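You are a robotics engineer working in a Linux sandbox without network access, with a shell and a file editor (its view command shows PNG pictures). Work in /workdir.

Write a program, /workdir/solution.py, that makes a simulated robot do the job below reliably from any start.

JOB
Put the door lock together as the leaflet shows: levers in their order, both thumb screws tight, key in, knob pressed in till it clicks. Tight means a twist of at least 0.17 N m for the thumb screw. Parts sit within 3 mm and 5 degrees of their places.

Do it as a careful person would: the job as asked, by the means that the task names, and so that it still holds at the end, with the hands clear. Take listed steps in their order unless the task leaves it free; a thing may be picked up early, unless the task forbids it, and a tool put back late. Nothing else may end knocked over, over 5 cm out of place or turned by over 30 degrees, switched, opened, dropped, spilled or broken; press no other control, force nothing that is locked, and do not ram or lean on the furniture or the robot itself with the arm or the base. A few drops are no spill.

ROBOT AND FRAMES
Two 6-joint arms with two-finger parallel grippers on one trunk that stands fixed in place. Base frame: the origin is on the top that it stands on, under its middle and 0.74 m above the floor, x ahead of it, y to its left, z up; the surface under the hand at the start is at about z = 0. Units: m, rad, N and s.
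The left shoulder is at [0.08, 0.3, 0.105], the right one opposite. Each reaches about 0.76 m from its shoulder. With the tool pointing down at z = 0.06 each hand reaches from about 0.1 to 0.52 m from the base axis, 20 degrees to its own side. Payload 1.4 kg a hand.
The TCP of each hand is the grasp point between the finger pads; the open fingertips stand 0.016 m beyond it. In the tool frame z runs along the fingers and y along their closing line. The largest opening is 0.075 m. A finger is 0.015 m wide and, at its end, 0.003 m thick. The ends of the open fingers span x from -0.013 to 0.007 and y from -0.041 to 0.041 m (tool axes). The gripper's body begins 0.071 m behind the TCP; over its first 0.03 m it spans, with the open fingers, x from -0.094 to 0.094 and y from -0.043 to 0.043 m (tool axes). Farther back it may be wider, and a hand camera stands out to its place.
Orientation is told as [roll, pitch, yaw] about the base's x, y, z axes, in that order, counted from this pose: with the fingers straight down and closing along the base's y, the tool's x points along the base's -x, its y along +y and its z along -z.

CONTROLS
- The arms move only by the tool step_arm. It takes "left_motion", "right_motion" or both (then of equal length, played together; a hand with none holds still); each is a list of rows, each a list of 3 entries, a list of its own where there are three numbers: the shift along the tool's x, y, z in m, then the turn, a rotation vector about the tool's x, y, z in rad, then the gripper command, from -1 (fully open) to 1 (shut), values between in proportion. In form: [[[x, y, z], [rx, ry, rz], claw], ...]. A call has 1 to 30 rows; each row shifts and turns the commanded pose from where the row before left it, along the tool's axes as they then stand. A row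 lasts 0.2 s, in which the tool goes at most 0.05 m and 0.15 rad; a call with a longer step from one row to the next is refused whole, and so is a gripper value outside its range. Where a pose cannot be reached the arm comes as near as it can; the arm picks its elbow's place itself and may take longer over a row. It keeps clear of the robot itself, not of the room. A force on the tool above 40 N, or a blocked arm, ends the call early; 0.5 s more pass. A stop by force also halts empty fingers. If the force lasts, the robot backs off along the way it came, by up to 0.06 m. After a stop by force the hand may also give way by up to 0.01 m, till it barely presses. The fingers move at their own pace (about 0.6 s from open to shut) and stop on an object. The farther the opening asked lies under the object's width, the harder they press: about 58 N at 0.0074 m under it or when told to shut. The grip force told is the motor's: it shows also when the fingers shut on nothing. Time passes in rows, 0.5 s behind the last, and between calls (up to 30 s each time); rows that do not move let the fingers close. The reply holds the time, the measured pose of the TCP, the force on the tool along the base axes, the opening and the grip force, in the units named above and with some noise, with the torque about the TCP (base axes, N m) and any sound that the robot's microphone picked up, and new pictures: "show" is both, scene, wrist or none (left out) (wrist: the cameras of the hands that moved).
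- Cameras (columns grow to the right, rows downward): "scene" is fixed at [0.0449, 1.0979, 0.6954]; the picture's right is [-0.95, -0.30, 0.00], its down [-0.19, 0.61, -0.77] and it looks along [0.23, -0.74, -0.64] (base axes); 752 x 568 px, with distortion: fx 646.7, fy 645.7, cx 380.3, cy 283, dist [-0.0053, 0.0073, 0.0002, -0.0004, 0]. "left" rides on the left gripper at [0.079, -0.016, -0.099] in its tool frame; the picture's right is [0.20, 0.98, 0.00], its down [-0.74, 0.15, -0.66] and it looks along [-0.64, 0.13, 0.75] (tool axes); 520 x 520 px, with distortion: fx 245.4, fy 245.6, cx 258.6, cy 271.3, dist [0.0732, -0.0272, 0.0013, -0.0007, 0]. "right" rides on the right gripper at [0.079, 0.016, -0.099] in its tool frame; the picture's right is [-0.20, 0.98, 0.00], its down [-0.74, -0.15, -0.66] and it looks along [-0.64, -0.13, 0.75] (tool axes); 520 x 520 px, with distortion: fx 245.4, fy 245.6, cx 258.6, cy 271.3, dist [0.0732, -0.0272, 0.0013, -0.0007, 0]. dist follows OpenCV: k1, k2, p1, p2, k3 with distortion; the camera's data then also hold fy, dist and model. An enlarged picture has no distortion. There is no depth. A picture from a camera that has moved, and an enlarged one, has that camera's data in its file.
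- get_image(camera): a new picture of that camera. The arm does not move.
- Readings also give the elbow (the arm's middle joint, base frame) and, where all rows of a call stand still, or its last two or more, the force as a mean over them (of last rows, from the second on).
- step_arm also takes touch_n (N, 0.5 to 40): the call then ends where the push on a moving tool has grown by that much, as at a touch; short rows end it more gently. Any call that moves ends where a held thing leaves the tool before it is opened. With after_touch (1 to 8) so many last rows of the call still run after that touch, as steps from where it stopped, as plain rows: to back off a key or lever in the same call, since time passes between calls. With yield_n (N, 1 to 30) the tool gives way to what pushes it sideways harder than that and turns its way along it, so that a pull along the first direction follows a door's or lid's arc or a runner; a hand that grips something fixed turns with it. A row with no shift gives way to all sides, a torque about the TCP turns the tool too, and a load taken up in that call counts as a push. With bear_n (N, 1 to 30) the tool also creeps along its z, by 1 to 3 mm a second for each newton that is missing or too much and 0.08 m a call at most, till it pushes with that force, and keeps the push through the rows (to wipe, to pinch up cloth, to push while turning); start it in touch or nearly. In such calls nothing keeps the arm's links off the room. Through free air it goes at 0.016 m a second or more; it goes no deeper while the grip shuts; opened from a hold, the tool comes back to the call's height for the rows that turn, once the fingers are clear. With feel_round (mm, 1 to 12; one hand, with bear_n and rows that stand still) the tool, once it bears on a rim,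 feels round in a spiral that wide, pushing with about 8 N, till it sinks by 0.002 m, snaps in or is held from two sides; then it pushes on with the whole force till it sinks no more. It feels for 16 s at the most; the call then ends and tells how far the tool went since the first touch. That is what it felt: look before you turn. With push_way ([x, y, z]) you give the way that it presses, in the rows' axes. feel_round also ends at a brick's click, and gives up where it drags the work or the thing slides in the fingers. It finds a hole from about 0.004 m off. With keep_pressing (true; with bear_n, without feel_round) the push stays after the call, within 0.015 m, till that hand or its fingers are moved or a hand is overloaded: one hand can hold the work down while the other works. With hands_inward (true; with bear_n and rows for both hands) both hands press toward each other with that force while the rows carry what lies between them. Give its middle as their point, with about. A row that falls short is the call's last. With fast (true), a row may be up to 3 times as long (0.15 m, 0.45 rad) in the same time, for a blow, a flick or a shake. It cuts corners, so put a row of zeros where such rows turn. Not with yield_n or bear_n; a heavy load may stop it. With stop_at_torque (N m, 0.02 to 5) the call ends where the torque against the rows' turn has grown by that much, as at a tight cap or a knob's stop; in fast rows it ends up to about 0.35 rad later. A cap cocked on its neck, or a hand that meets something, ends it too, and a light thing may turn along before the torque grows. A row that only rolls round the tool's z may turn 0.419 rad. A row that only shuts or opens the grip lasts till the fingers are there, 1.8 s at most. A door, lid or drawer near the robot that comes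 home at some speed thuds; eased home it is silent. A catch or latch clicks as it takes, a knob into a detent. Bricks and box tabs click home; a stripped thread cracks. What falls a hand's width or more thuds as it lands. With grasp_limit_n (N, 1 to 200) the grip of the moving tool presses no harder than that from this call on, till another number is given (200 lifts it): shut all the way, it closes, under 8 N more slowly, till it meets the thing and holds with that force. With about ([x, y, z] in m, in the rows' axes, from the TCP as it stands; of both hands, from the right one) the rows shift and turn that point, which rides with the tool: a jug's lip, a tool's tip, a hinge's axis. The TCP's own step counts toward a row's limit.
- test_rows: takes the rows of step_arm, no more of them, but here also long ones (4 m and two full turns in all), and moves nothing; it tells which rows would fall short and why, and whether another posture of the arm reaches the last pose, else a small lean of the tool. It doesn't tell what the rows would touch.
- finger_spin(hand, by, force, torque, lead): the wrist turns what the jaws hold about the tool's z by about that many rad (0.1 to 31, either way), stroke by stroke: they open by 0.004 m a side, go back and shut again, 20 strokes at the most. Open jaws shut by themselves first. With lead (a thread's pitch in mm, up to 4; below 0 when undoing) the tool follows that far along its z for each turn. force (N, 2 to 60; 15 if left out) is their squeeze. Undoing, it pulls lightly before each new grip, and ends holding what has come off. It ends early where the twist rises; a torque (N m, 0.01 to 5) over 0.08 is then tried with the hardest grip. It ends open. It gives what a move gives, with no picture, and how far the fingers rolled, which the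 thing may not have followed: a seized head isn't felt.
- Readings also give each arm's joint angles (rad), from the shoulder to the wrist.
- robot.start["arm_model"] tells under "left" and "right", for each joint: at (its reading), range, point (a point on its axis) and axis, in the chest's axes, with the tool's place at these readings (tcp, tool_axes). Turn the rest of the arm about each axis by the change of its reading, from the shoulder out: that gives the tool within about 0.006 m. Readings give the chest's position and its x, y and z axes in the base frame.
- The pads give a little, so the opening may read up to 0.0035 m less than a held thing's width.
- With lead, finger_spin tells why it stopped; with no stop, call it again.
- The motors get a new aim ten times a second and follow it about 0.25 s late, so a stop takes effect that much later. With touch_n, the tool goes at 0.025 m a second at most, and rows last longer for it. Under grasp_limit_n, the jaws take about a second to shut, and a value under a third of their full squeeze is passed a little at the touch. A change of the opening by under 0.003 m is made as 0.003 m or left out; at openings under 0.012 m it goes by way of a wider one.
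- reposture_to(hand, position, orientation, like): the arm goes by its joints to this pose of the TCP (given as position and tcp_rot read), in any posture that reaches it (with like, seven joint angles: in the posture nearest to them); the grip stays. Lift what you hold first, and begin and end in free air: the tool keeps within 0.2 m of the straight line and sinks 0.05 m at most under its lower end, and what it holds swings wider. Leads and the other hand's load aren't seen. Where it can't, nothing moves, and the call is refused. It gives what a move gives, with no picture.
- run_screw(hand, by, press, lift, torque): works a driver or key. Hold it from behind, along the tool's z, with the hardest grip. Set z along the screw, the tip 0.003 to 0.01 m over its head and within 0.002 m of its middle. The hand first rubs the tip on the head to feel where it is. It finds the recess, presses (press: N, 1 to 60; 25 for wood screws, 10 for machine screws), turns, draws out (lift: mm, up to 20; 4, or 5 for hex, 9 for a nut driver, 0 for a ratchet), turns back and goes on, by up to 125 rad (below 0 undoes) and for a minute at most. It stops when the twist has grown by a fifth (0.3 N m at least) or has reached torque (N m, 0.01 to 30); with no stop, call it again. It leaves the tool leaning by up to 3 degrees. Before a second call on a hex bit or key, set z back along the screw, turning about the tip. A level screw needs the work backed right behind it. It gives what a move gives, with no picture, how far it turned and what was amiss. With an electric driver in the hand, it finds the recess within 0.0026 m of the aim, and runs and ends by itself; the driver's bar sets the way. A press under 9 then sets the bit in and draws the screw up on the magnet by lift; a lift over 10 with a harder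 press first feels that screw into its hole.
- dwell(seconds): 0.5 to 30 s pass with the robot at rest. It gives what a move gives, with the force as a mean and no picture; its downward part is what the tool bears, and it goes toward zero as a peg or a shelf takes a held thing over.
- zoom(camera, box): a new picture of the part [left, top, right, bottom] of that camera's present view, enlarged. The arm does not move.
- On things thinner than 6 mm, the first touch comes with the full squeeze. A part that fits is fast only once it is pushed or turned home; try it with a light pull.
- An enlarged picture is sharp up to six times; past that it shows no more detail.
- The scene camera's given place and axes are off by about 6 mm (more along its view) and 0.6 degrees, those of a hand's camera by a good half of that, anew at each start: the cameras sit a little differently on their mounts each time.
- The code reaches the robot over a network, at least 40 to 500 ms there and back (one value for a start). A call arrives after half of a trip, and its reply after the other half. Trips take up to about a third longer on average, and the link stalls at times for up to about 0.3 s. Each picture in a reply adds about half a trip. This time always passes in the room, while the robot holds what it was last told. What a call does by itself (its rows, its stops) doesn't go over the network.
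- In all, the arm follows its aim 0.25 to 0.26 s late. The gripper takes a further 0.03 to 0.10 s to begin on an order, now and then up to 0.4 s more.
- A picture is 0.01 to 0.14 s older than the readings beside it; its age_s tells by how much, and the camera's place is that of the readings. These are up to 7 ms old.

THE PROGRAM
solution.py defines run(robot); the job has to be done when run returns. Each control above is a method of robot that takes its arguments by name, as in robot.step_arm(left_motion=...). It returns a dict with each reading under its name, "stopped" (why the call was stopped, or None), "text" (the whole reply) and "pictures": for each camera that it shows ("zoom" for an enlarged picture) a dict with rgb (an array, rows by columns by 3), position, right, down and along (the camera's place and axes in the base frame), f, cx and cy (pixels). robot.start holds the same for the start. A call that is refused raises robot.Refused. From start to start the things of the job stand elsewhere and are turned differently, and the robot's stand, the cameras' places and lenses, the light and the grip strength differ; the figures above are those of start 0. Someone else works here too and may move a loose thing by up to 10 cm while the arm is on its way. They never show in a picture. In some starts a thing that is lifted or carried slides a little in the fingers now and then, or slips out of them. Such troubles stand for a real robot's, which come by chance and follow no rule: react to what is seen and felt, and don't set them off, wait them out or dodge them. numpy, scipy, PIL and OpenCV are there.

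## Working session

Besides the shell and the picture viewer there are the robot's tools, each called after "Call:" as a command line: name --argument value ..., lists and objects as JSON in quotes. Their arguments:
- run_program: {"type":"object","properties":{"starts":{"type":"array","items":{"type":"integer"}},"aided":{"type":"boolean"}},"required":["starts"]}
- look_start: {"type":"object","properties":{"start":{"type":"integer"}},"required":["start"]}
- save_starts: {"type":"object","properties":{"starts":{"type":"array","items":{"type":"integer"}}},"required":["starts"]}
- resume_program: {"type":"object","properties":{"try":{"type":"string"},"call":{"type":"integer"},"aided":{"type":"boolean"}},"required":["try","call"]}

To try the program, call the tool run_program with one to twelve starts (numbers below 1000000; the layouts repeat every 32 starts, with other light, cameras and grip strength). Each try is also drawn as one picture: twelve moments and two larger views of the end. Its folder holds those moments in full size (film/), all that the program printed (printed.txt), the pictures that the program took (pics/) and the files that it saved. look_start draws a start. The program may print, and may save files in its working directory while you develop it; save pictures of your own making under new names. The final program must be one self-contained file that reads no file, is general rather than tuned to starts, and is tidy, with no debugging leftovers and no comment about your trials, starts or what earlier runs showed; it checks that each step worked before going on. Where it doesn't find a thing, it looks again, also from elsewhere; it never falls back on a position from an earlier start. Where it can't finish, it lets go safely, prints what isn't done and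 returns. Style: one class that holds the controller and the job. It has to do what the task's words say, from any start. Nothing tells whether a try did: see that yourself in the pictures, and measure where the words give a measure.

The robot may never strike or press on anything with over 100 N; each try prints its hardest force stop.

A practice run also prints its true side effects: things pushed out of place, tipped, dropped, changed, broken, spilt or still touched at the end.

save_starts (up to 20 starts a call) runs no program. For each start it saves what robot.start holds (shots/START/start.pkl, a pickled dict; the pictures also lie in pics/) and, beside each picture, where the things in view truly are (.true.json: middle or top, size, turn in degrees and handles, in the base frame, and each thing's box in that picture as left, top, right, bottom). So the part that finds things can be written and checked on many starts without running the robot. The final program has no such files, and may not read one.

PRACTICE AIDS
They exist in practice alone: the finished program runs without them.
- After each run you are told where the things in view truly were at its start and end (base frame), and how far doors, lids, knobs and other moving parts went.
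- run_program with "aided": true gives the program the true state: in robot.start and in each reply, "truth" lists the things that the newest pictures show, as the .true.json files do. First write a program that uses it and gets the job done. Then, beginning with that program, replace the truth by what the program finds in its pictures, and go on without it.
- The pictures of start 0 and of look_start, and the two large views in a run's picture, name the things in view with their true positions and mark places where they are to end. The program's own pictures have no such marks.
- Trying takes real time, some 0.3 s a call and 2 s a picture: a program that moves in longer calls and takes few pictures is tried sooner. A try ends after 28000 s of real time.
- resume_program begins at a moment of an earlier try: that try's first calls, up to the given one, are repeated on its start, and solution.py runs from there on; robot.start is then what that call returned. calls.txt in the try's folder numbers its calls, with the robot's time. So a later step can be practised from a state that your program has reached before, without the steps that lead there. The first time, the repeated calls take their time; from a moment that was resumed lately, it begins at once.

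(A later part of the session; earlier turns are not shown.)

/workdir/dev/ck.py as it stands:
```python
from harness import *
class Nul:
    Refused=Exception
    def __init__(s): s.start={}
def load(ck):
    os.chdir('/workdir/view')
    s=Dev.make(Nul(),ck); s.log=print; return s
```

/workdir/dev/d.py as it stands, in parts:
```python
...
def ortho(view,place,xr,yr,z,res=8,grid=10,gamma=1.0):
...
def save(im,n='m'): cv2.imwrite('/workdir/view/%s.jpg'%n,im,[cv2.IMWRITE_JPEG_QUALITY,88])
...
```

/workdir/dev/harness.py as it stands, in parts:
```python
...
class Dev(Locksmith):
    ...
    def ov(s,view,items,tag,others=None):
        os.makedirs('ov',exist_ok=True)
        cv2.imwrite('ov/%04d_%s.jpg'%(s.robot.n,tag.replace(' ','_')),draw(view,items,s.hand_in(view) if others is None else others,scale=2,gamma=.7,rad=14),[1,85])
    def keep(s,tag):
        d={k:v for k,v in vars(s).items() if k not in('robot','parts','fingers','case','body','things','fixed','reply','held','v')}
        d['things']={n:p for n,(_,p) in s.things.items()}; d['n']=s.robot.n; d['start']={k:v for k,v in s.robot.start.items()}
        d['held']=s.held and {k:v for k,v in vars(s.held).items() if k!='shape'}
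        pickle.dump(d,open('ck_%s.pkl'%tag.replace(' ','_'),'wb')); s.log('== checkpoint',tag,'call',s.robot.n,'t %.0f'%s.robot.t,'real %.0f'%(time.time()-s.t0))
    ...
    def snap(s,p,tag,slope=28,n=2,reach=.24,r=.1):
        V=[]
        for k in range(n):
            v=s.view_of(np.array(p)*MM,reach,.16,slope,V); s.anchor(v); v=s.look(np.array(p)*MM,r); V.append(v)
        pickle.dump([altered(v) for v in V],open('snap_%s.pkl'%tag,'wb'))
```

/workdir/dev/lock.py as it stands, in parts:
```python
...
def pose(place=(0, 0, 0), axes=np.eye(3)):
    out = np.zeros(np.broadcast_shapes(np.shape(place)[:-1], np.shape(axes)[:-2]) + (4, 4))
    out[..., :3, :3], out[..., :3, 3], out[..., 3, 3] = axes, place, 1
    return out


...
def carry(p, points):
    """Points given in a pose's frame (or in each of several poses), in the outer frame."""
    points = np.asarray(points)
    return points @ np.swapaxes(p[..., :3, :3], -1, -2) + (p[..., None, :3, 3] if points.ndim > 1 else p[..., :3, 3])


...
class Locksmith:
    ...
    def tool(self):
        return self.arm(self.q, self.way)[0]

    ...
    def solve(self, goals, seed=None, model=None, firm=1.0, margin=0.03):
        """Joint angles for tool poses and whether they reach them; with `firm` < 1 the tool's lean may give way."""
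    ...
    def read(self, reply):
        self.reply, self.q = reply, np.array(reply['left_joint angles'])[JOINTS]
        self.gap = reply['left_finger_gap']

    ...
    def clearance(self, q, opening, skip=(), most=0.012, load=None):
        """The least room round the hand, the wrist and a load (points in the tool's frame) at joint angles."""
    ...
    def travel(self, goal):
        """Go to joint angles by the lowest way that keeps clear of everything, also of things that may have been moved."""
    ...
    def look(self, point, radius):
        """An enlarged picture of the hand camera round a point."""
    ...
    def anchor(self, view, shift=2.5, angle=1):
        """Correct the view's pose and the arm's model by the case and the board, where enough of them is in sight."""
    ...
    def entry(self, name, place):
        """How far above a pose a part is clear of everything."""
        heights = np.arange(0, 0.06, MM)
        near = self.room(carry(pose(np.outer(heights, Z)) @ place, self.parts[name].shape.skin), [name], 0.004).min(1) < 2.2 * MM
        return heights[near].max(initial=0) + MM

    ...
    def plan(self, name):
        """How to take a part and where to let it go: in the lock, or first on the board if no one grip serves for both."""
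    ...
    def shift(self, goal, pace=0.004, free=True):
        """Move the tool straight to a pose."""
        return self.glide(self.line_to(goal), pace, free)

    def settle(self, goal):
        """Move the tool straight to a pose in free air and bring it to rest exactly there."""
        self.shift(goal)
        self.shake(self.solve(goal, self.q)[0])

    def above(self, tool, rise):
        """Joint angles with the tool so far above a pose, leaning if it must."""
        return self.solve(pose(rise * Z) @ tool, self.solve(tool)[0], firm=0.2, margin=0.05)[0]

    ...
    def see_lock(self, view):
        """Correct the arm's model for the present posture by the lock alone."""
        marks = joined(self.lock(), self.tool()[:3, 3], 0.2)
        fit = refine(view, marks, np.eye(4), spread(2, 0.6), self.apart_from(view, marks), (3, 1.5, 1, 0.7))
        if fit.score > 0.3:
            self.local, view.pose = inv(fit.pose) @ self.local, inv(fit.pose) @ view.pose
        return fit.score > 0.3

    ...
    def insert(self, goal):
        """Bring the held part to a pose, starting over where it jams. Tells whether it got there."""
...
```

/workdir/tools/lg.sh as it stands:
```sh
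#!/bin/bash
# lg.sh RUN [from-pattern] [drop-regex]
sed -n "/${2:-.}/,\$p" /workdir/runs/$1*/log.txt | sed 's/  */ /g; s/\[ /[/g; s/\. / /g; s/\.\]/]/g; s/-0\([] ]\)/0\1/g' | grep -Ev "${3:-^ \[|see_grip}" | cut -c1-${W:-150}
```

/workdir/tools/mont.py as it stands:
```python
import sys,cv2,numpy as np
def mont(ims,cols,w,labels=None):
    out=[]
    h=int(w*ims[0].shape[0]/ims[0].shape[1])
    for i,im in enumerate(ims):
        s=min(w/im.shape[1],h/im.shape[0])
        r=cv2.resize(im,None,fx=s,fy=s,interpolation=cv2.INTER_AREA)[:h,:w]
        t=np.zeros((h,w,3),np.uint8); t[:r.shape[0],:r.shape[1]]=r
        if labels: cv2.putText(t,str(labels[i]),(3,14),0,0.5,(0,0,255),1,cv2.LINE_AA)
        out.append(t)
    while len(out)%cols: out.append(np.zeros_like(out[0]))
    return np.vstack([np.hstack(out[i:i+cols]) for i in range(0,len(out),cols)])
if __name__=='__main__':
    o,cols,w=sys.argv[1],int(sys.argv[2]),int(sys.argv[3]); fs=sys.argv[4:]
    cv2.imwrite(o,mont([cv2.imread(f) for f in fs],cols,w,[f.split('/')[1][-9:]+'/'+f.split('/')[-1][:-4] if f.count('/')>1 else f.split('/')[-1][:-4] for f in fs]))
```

View /workdir/view/m.jpg

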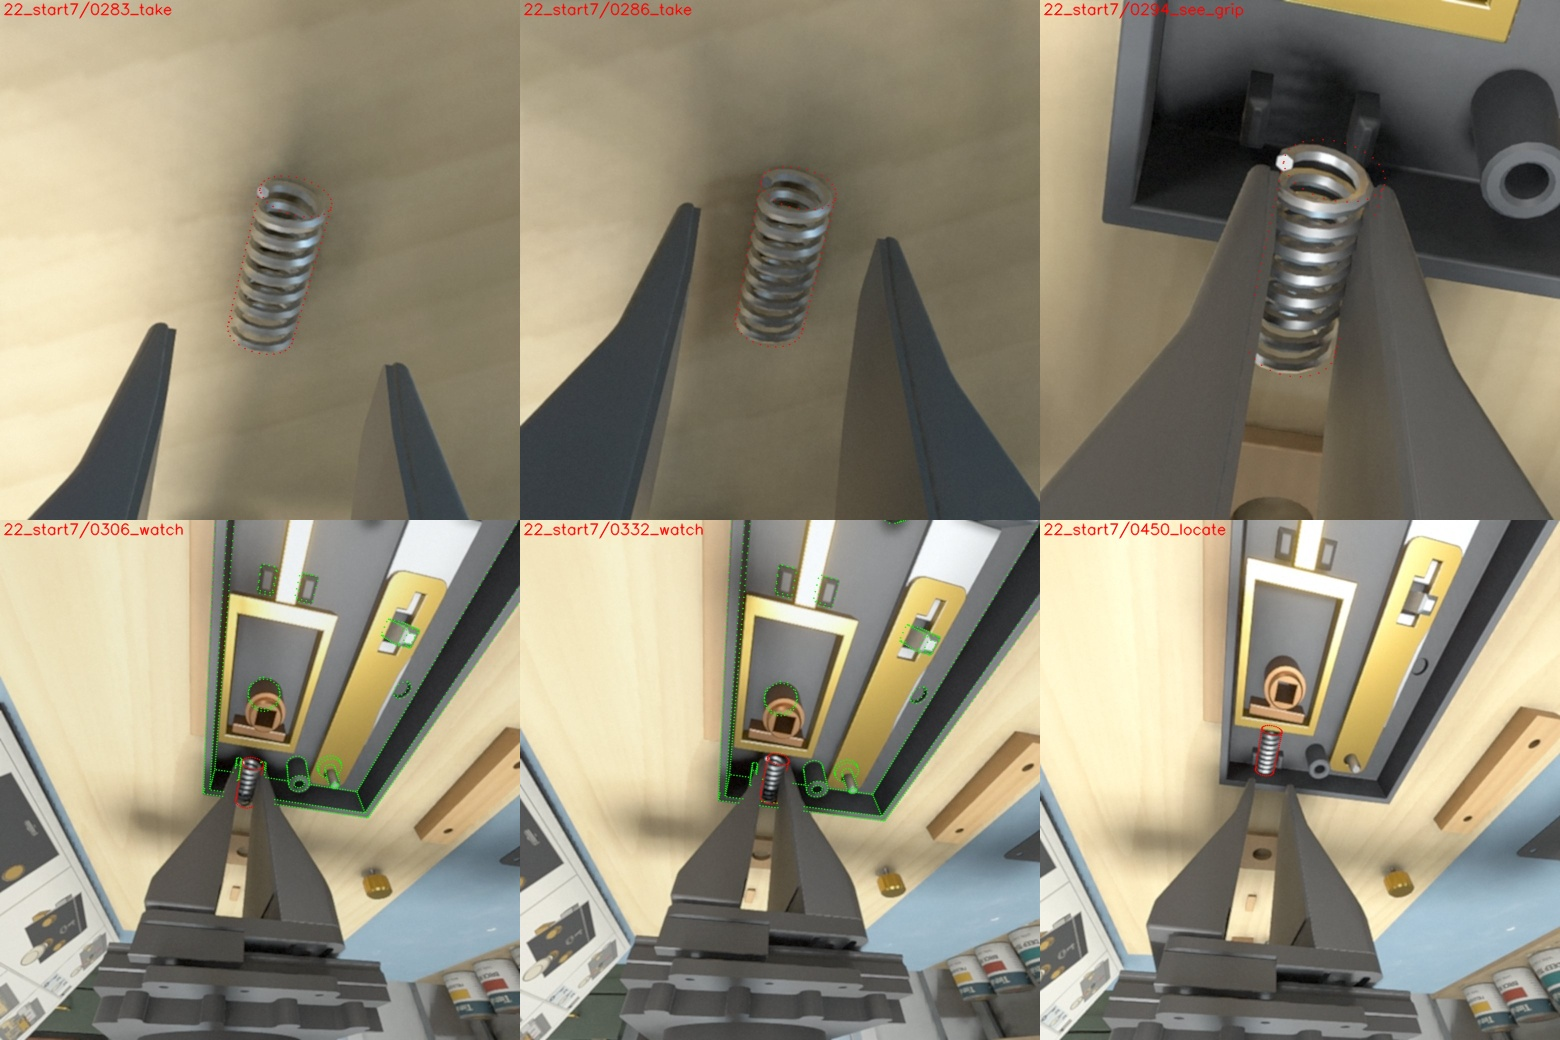

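```bash
cd /workdir && W=110 tools/lg.sh 022 "PLAN cover" '^ \[.*xx|see_grip.*n [0-9]* \[-?0[. ]' | sed 's/ lock moved.*//' | grep -v "^ \[" | awk 'NR<=26' ; grep -n "STOP\|sound\|thud" runs/022_start7/log.txt | cut -c1-200 | head; grep -A3 -B6 "INSERT -> False" runs/022_start7/log.txt | sed -n 12,22p | cut -c1-140
```

```text
PLAN cover final tip [-19.5 26.4 5 ] w 29.6+14 pick lean 9 goal lean 9 goal [0 0 27 0 0 0] 0s
 take 559 cover score 0.77 n 894 [-0.9 0.7 -1.2] [0.3 0.1 0.1]
 take 562 cover score 0.72 n 883 [0 0.2 0.2] [-0.1 0 0.1]
TAKE -> True gap 29.3
 anchor 569 False [0 0 0]
 see_grip 570 cover score 0.12 n 850 [-2.2 0.1 0.1] [-0.8 2.6 -2.8]
INSERT -> False
 anchor 577 True [0.6 0.9 1.1]
 anchor 579 True [1.4 0.2 -0.2]
 anchor 582 True [1.1 1.3 0 ]
 id 583 [('cover', 0.65)]
examine [21.5 105.5] -> [('cover', array([106., 135., 2., -0., -0., 54]))] 10s
PLAN cover final tip [-20 26 5] w 29.6+14 pick lean 0 goal lean 0 goal [0 0 27 0 0 0] 0s
 take 585 cover score 0.72 n 897 [-0.7 -0.4 0.4] [-0.4 -0.1 -0.1]
 take 588 cover score 0.69 n 881 [0.6 -0.3 0.1] [0 0 -0.1]
TAKE -> True gap 29.3
 anchor 595 True [2.2 1.7 -0.3]
 WATCH 599 off [0 -2.8 11.5] [1.7 0.2 -0.2]
 dip 16 -> 0
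 WATCH 602 off [0.1 1 12.4] [2.7 0.3 0 ]
 dip 18 -> 12
 WATCH 605 off [0.1 1.1 11.1] [1.8 0.3 0 ]
 dip 12 -> 1
 WATCH 608 off [0.1 1.2 11.3] [1.4 0.6 0 ]
 dip 17 -> 5
 WATCH 611 off [0.1 1.5 12 ] [0.8 0.6 0 ]
454:   [571] step 23  z78.7 F[ 1.1 -0.6  1.1] gap0.0 g43 STOP stopped in row 13 (left hand): the held thing left the tool; the commanded pose is now the measured one stopped in row 13 (left hand): the
  see_grip 570 cover score 0.12 n 850 [-2.2  0.1  0.1] [-0.8  2.6 -2.8]
   [571] step 23  z78.7 F[ 1.1 -0.6  1.1] gap0.0 g43 STOP stopped in row 13 (left hand): the held thing left the tool; the commanded pose is
   [572] step 10  z75.6 F[1.6 0.  0.2] gap0.0 g43  
   [573] step 4  z81.4 F[ 0.4 -1.2 -3.2] gap0.0 g43  
   [574] repo 0 {'hand': 'left', 'position': [0.29021299359316943, 0.3322793023598229, 0.08734837170594745], 'like': [0.0838846684278502, 0.
   [575] step 8  z84.5 F[-3.6  2.5  0. ] gap0.0 g43  
INSERT -> False
   [576] step 15  z152.3 F[ 3.8 -0.9  2.3] gap0.0 g43  
  anchor 577 True [0.6 0.9 1.1]
   [578] step 9  z139.5 F[-4.6  2.5 -2.2] gap0.0 g43  
--
```

```bash
cd /workdir && sed -n 438,454p runs/022_start7/log.txt | cut -c1-110; grep -o "stopped in row 13.*" runs/022_start7/log.txt | head -1 | cut -c1-600; python tools/mont.py view/m.jpg 3 520 runs/022_start7/ov/{0562_take,0570_see_grip,0596_see_grip,0611_watch,0772_locate,0896_locate}.jpg
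```

```text
  anchor 556 True [0.7 0.7 0.4]
PLAN cover final tip [-19.5  26.4   5. ] w 29.6+14 pick lean 9 goal lean 9 goal [ 0.  0. 27.  0.  0.  0.] 0s
   [558] step 10  z96.0 F[-8.2  4.8 -4.3] gap43.2 g0  
  take 559 cover score 0.77 n 894 [-0.9  0.7 -1.2] [0.3 0.1 0.1]
   [560] step 10  z47.2 F[ 9.6 -6.4  1.6] gap43.2 g0  
   [561] step 12  z58.5 F[-0.2 -0.1 -0.2] gap43.2 g0  
  take 562 cover score 0.72 n 883 [-0.   0.2  0.2] [-0.1  0.   0.1]
   [563] step 3  z52.6 F[ 4.6 -2.9  2.5] gap43.2 g0  
   [564] step 12  z53.7 F[-1.9  0.7 -0.5] gap43.2 g0  
   [565] step 4  z45.8 F[ 6.5 -4.   3.6] gap43.2 g0  
   [566] step 3  z45.6 F[ 5.3 -2.4  2.6] gap29.3 g56  
   [567] step 4  z55.8 F[-8.7  5.7 -5.9] gap29.3 g56  
TAKE -> True gap 29.3
   [568] step 12  z96.0 F[ 10.9 -15.8  -0.9] gap29.3 g56  
  anchor 569 False [-0. -0. -0.]
  see_grip 570 cover score 0.12 n 850 [-2.2  0.1  0.1] [-0.8  2.6 -2.8]
   [571] step 23  z78.7 F[ 1.1 -0.6  1.1] gap0.0 g43 STOP stopped in row 13 (left hand): the held thing left t
stopped in row 13 (left hand): the held thing left the tool; the commanded pose is now the measured one stopped in row 13 (left hand): the held thing left the tool; the commanded pose is now the measured one
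```

View /workdir/view/m.jpg

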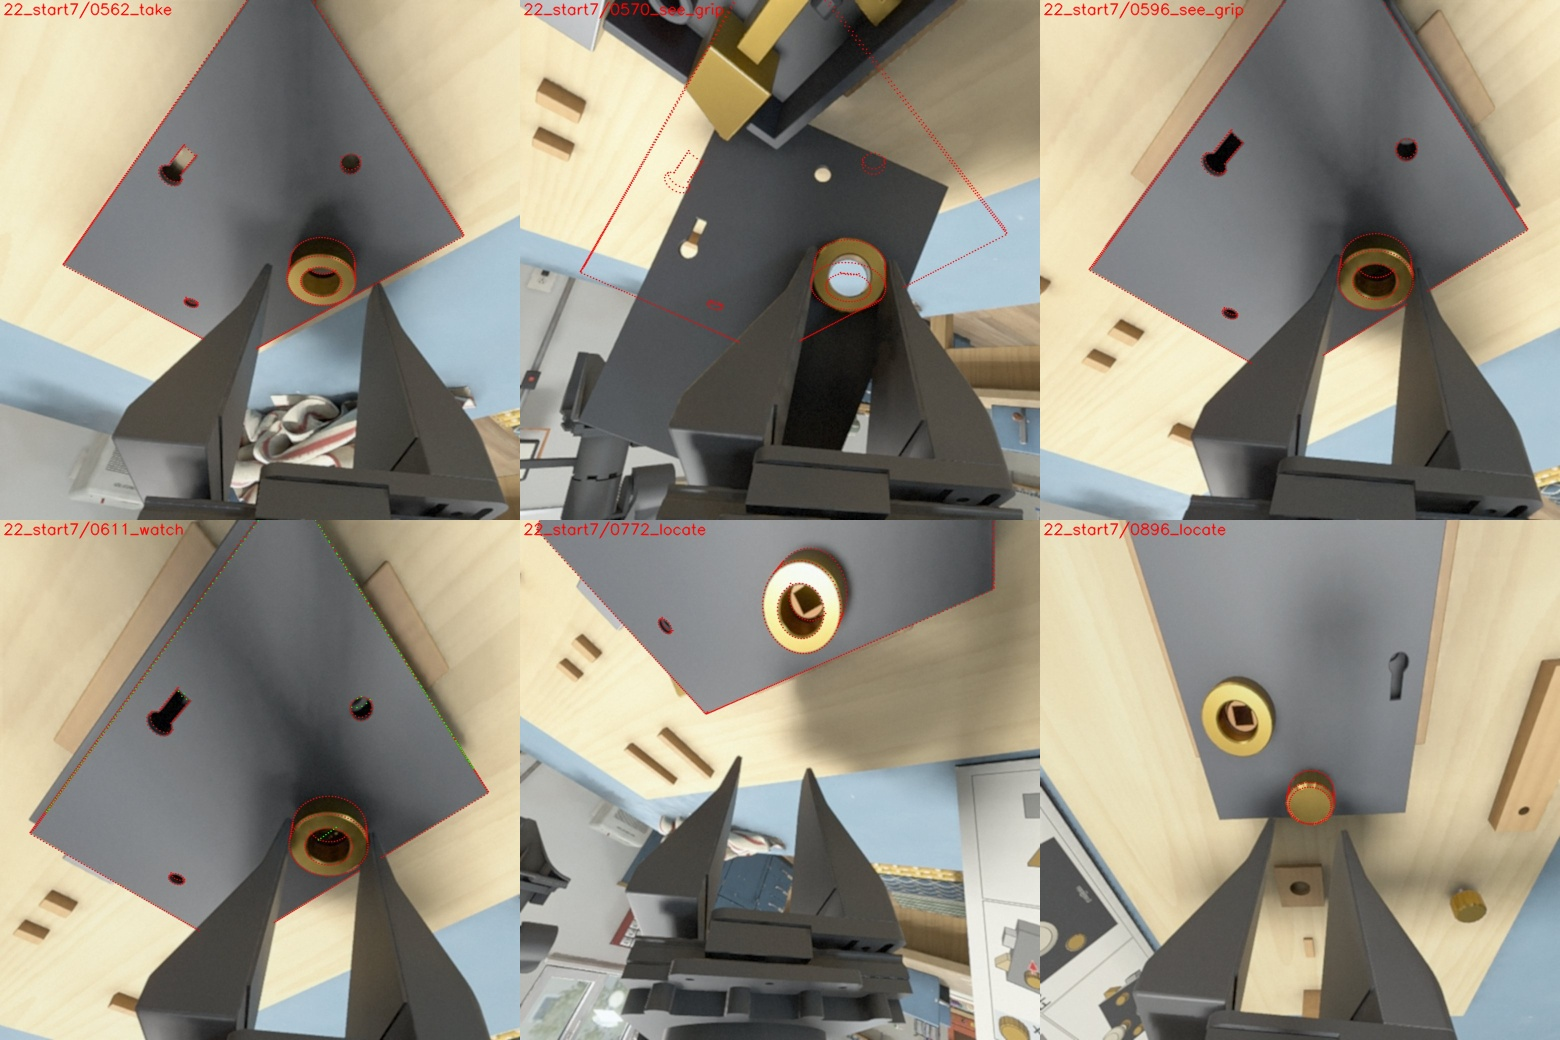

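```bash
cd /workdir && W=100 tools/lg.sh 022 "take 588" 'see_grip' | sed 's/ gap29.3 g56//; s/ lock moved/ L/' | awk 'NR<=75' | paste - - | cut -c1-170
```

```text
 take 588 cover score 0.69 n 881 [0.6 -0.3 0.1] [0 0 -0.1]	 [589] step 3 z40.1 F[9.1 -1 1.1] gap43.5 g0 
 [590] step 11 z42.8 F[0 -0.5 -0.5] gap43.5 g0 	 [591] step 4 z39.2 F[1.1 -1 1.6] gap43.5 g0 
 [592] step 3 z39.2 F[5.5 -0.8 4.3] 	 [593] step 4 z48.2 F[-8.2 1.5 -6.3] 
TAKE -> True gap 29.3	 [594] step 18 z74.0 F[3.6 -2.3 -1.4] 
 anchor 595 True [2.2 1.7 -0.3]	 [597] step 5 z74.9 F[6.5 -2.2 -1.7] 
 [598] step 9 z74.6 F[1.6 0 -5.4] 	 WATCH 599 off [0 -2.8 11.5] [1.7 0.2 -0.2] L [-0.2 -1.5 0.6]
 [600] step 9 z74.3 F[1.5 -0.8 -4.4] gap29.3 g57 	 [601] step 3 z73.8 F[-2.5 0.1 -3.6] 
 dip 16 -> 0	 WATCH 602 off [0.1 1 12.4] [2.7 0.3 0 ] L [0 -0.5 2.3]
 [603] step 9 z73.1 F[-2.9 1 -2.9] 	 [604] step 2 z69.5 F[-4.7 0 -3.6] 
 dip 18 -> 12	 WATCH 605 off [0.1 1.1 11.1] [1.8 0.3 0 ] L [-0.1 -0.6 2.7]
 [606] step 9 z68.6 F[-2.6 0 -4 ] 	 [607] step 2 z68.1 F[-5.4 0.4 -2 ] 
 dip 12 -> 1	 WATCH 608 off [0.1 1.2 11.3] [1.4 0.6 0 ] L [-0.1 -0.6 1.9]
 [609] step 9 z67.8 F[-3.9 1 -2 ] 	 [610] step 2 z67.3 F[-5.4 -0.3 1.3] 
 dip 17 -> 5	 WATCH 611 off [0.1 1.5 12 ] [0.8 0.6 0 ] L [-0.2 -0.1 1.1]
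 [612] step 9 z67.4 F[-3.8 0.6 0.9] 	 [613] step 2 z66.9 F[-4.7 0.5 3.1] 
 dip 21 -> 11	 WATCH 614 off [0 1.8 12.7] [0 0.6 0 ] L [0 0.3 0.7]
 [615] step 5 z65.8 F[-3.5 0.3 11.9] 	 dip 51 -> 21
 WATCH 616 off [0 1.8 12.1] [-0.9 0.6 0 ] L [-0.2 0.2 -0.1]	 [617] step 2 z65.4 F[-3.7 -0.4 13.6] 
 dip 49 -> 11	 WATCH 618 off [0 2.2 11.6] [-1.4 0.6 0 ] L [0.2 0.5 -0.2]
 [619] step 1 z65.4 F[-3.7 0.9 16.2] 	 dip 47 -> 2
 WATCH 620 off [0 2.2 11.5] [-1.6 0.6 0 ] L [0.2 0 0.2]	 [621] step 1 z65.3 F[-3.7 -0.5 15.1] 
 dip 47 -> 3	 WATCH 622 off [0 2.3 11.5] [-1.7 0.6 0 ] L [0.1 0 0 ]
 [623] step 1 z65.3 F[-3.1 -0.3 15.8] gap29.3 g55 	 dip 47 -> 1
 WATCH 624 off [0 2.3 11.5] [-1.7 0.6 0 ] L [0.3 0.3 0.1]	 [625] step 1 z65.3 F[-3.4 -0.5 15.9] 
 dip 47 -> 1	 WATCH 626 off [0 2.3 11.5] [-1.8 0.6 0 ] L [0.1 -0.1 0.1]
 [627] step 1 z65.2 F[-3.5 -0.5 16.7] 	 dip 47 -> 3
 WATCH 628 off [0 2.3 11.4] [-1.8 0.6 0 ] L [0 0.1 -0.1]	 [629] step 1 z65.2 F[-3.1 -0.7 16.2] 
 dip 47 -> 5	 WATCH 630 off [0 2.3 11.3] [-2 0.6 0 ] L [-0.2 0.1 -0.2]
 [631] step 1 z65.1 F[-3.3 0 16 ] 	 dip 46 -> 1
 WATCH 632 off [0 2.4 11.3] [-2 0.6 0 ] L [0.3 0 0 ]	 [633] step 1 z65.1 F[-2.6 -0.5 16.3] 
 dip 46 -> 1	 WATCH 634 off [0 2.3 11.2] [-2 0.5 0 ] L [-0.4 0.1 0 ]
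 [635] step 1 z65.1 F[-3.2 0.4 17 ] 	 dip 46 -> 1
 WATCH 636 off [0 2.3 11.2] [-2 0.6 0 ] L [0.1 0 -0.1]	 [637] step 1 z65.1 F[-2.8 0.6 16.4] 
 dip 46 -> 1	 WATCH 638 off [0 2.4 11.3] [-2.1 0.6 0 ] L [0 0.1 0 ]
 [639] step 1 z65.1 F[-3.4 -0.7 17.1] 	 dip 46 -> 3
 WATCH 640 off [0 2.4 11.3] [-2 0.5 0 ] L [0 -0.2 0 ]	 [641] step 1 z65.1 F[-2.5 -0.3 17.5] 
 dip 46 -> 2	 WATCH 642 off [0 2.4 11.3] [-2 0.6 0 ] L [0.1 0 0 ]
 [643] step 1 z65.1 F[-1.4 0.2 16.7] 	
```

```bash
cd /workdir && sed -n '565,571p' runs/022_start7/calls.txt | cut -c1-200; cat > tools/t5.py <<'E'
import sys; sys.path.insert(0,'/workdir/dev')
from ck import *
s=load('/workdir/runs/022_start7/ck_blue_lever.pkl')
P=s.plan('cover'); print(pp(P.place),s.entry('cover',P.place),s.entry('cover',P.goal))
s.q=s.solve(pose(.01*Z)@P.tool)[0]; s.held=NS(name='cover',shape=s.parts['cover'].shape,grip=inv(P.grip)); del s.things['cover']; s.gap=.029; s.opening=0
goal=s.above(P.goal@P.grip,s.entry('cover',P.goal)+.014)
def glide(path,pace):
    load=carry(s.held.grip,s.held.shape.skin); T=s.arm(path)[0]
    print((T[::2,:3,3]*1e3).round().T); print(carry(T,load)[::2,:,2].min(1)*1e3); print(s.clearance(path,.03,most=.03,load=load)[::2]*1e3); print(pace[::2]*1e3)
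s.glide=glide; s.travel(goal)
E
python tools/t5.py
```

```text
565 872.6 s step_arm
566 873.9 s step_arm
567 875.3 s step_arm
568 878.4 s step_arm
569 878.5 s zoom
570 879.1 s zoom
571 882.4 s step_arm
PLAN cover final tip [-19.5  26.4   5. ] w 29.6+14 pick lean 9 goal lean 9 goal [ 0.  0. 27.  0.  0.  0.] 0s
[215.6  94.7  12.6  -0.5  -0.    0.1] 0.001 0.006
[[194. 182. 158. 133. 110.  86.  64.  43.  23.   4. -13. -22.]
 [120. 120. 118. 114. 108. 100.  90.  78.  65.  50.  34.  25.]
 [ 47.  54.  60.  65.  69.  73.  75.  75.  75.  73.  70.  68.]]
[25.9 32.6 39.  44.4 48.6 51.7 53.7 54.5 54.  52.3 49.3 47.2]
[25.9 30.  19.9 18.7 22.3 25.3 27.1 23.5 22.6 20.8 17.8 16.1]
[13.9 23.4 28.  28.  28.  28.  28.  28.  28.  28.  19.2 12. ]
```

```bash
cd /workdir
cat > dev/x1.py <<'E'
def spin(s,name,**k):
    from lock import pose,Z,TIP,spun,np,MM,carry,DEG
    part=s.parts[name]; place=pose(.0047*Z)@part.seat
    g=part.grips[np.argmin(part.grips[:,2,2])]; T=place@part.turns@g; q,r=s.solve(T); tool=T[np.argmin(abs(q[:,5])+9*~r)]
    s.opening=.034; s.travel(s.above(tool,.035)); v=s.look(s.case.middle,.15); s.anchor(v)
    s.settle(pose(.016*Z)@tool); s.see_lock(s.look(s.case.middle,.12)); s.settle(pose(.005*Z)@tool); s.shift(tool,.003,False)
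    s.keep('prespin')
    for i in range(3):
        r=s.robot.finger_spin(hand='left',**k); print(r['text'][-520:]); s.read(r); print(np.round(s.tool()[:3,3]*1e3,1),s.q[5])
        s.ov(s.look(carry(place,part.shape.middle),.05),[(part.shape,part.seat)],'spin')
        if r['stopped']: break
E
echo '{"ck":"/workdir/runs/022_start7/ck_first_screw.pkl","parts":["import x1; x1.spin(s,\"first screw\",by=15,force=15,torque=0.22,lead=1.0)"]}' > dev/cfg.json
```

```text
(no output)
```

Call:
resume_program --try "022_start7" --call 896

```text
start 7: the program ran to its end; ended at 1307 s after 10 calls; force stops 0; side effects: lock screw0 is still touched; picture: runs/023_start7/film.png
truly, at the start (base frame, m): latch bolt middle [0.435, 0.495, 0.022], turned -90.0 degrees; spindle follower middle [0.378, 0.406, 0.026], turned -109.0 degrees; coil spring middle [0.505, 0.267, 0.006], turned -81.0 degrees; dead bolt middle [0.173, 0.532, 0.022], turned -75.0 degrees; brass lock lever middle [0.31, 0.064, 0.023], turned -90.0 degrees; copper lock lever middle [0.2, 0.064, 0.023], turned -90.0 degrees; blued lock lever middle [0.255, 0.064, 0.023], turned -90.0 degrees; lock cover middle [0.425, 0.035, 0.03], turned -90.0 degrees; door key middle [0.205, 0.198, 0.05], turned -90.0 degrees; thumb screw middle [0.284, 0.557, 0.025], turned 174.0 degrees; thumb screw middle [0.219, 0.421, 0.025], turned 55.0 degrees; door knob middle [0.317, 0.607, 0.027], turned -112.0 degrees; lock case middle [0.33, 0.25, 0.026], turned -90.0 degrees; lock parts board middle [0.33, 0.25, 0.026], turned -90.0 degrees; door lock leaflet middle [0.61, 0.516, 0.133], turned -91.0 degrees; striped cloth middle [0.626, -0.116, 0.026], its own corners [[0.558, -0.107, 0.001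], [0.621, -0.235, 0.001], [0.604, -0.209, 0.057], [0.653, 0.046, 0.001]], 18% lying open
truly, at the end (base frame, m): latch bolt middle [0.355, 0.229, 0.029], turned -90.0 degrees; spindle follower middle [0.356, 0.276, 0.03], turned -89.0 degrees; coil spring middle [0.355, 0.31, 0.025], turned 90.0 degrees; dead bolt middle [0.307, 0.224, 0.029], turned -89.0 degrees; brass lock lever middle [0.308, 0.265, 0.025], turned -90.0 degrees; copper lock lever middle [0.309, 0.265, 0.03], turned -90.0 degrees; blued lock lever middle [0.307, 0.265, 0.034], turned -91.0 degrees; lock cover middle [0.393, 0.116, 0.037], turned 155.0 degrees; door key middle [0.205, 0.198, 0.05], turned -90.0 degrees; thumb screw middle [0.328, 0.309, 0.048], turned 34.0 degrees; thumb screw middle [0.219, 0.422, 0.025], turned 55.0 degrees; door knob middle [0.316, 0.607, 0.027], turned -112.0 degrees; lock case middle [0.33, 0.251, 0.026], turned -90.0 degrees; lock parts board middle [0.33, 0.251, 0.026], turned -90.0 degrees; striped cloth middle [0.626, -0.116, 0.026], its own corners [[0.558, -0.107, 0.001], [0.621, -0.235, 0.001], [0.604, -0.209, 0.057], [0.653, 0.046, 0.001]], 18% lying open; door lock leaflet middle [0.61, 0.516, 0.133], turned -91.0 degrees
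ft_elbow: [0.076, 0.2981, 0.369]
right_position: [0.398, -0.2951, 0.1216]
right_tcp_rot: [0.009, 0.021, -0.002]
right_ft_force: [0.1, -0.1, 0.3]
right_wrist_torque: [0.02, 0.0, 0.01]
right_finger_gap: 0.0751
right_grasp_force: 0.1
right_joint angles: [0.009, 0.454, 0.0, 1.285, 1.424, 1.562, 0.01]
right_elbow: [0.1961, -0.2989, 0.3419]
chest position: [-0.0001, 0.0002, 0.1049]
chest axes: [[1.0, 0.0, 0.0], [0.0, 1.0, 0.0], [0.0, 0.0, 1.0]]
fingers rolled: 2.112
strokes: 5
stopped: the arm has no room for the strokes
[-59.7  -2.3  47. ] -1.613
['latch bolt', 'follower', 'dead bolt', 'brass lever', 'spring', 'copper lever', 'blue lever', 'cover', 'first screw'] 906 84.79233717918396
```

```bash
cd /workdir && cut -c1-420 runs/023_start7/log.txt | tail -12; tail -4 runs/023_start7/calls.txt; python - <<'E'
import pickle,numpy as np
d=pickle.load(open('/workdir/runs/023_start7/ck_prespin.pkl','rb')); print(d['q'],d['limits'])
E
python tools/mont.py view/m.jpg 3 520 runs/023_start7/ov/*spin.jpg runs/023_start7/film/1[01]*.png
```

```text
   [897] step 15  z102.9 F[-6.1  0.4 -3.1] gap34.2 g0  
  anchor 898 True [ 1.1 -0.1  1.3]
   [899] step 7  z79.3 F[ 0.7 -0.1  2.2] gap34.2 g0  
   [900] step 9  z76.2 F[-0.9  0.4 -2. ] gap34.2 g0  
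   [902] step 6  z67.7 F[5.6 0.9 0.8] gap34.2 g0  
   [903] step 9  z65.4 F[ 0.9 -0.4 -0.8] gap34.2 g0  
   [904] step 2  z63.4 F[ 4.2 -0.9  1.3] gap34.2 g0  
== checkpoint prespin call 904 t 1275 real 12
   [905] fing 0 {'hand': 'left', 'by': 15, 'force': 15, 'torque': 0.22, 'lead': 1.0} z57.1 F[4.6 0.3 0.8] gap21.7 g16 STOP the arm has no room for the strokes fingers rolled: 2.112 strokes: 5 stopped: the arm has no room for the strokes
903 1274.0 s step_arm
904 1275.1 s step_arm
905 1306.8 s finger_spin
906 1306.8 s zoom
[-0.002  0.147  1.908  1.045  1.611  0.012] [[-2.58309  3.01942]
 [-1.53589  2.05949]
 [ 0.03491  3.05433]
 [-1.53589  1.53589]
 [ 0.03491  3.10669]
 [-2.05949  2.05949]]
```

View /workdir/view/m.jpg

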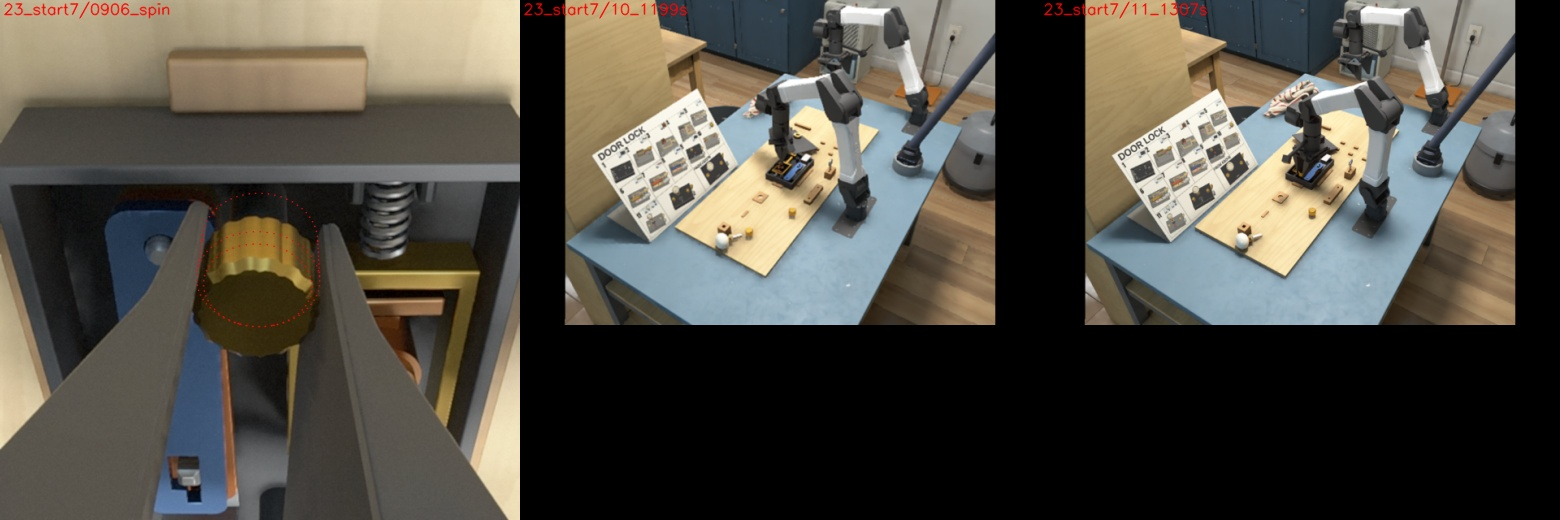

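```bash
cd /workdir && cat > tools/t6.py <<'E'
import sys; sys.path.insert(0,'/workdir/dev')
from d import *
ims=[]
for tag,xr,yr in (('lev',(130,250),(-150,0)),('cov',(150,290),(20,170))):
    for v in pickle.load(open('runs/022_start7/snap_%s.pkl'%tag,'rb')):
        ims.append(ortho(v,np.eye(4),xr,yr,9 if tag=='lev' else 9.6,res=3.2,grid=20))
save(np.hstack(ims))
E
python tools/t6.py
```

```text
(no output)
```

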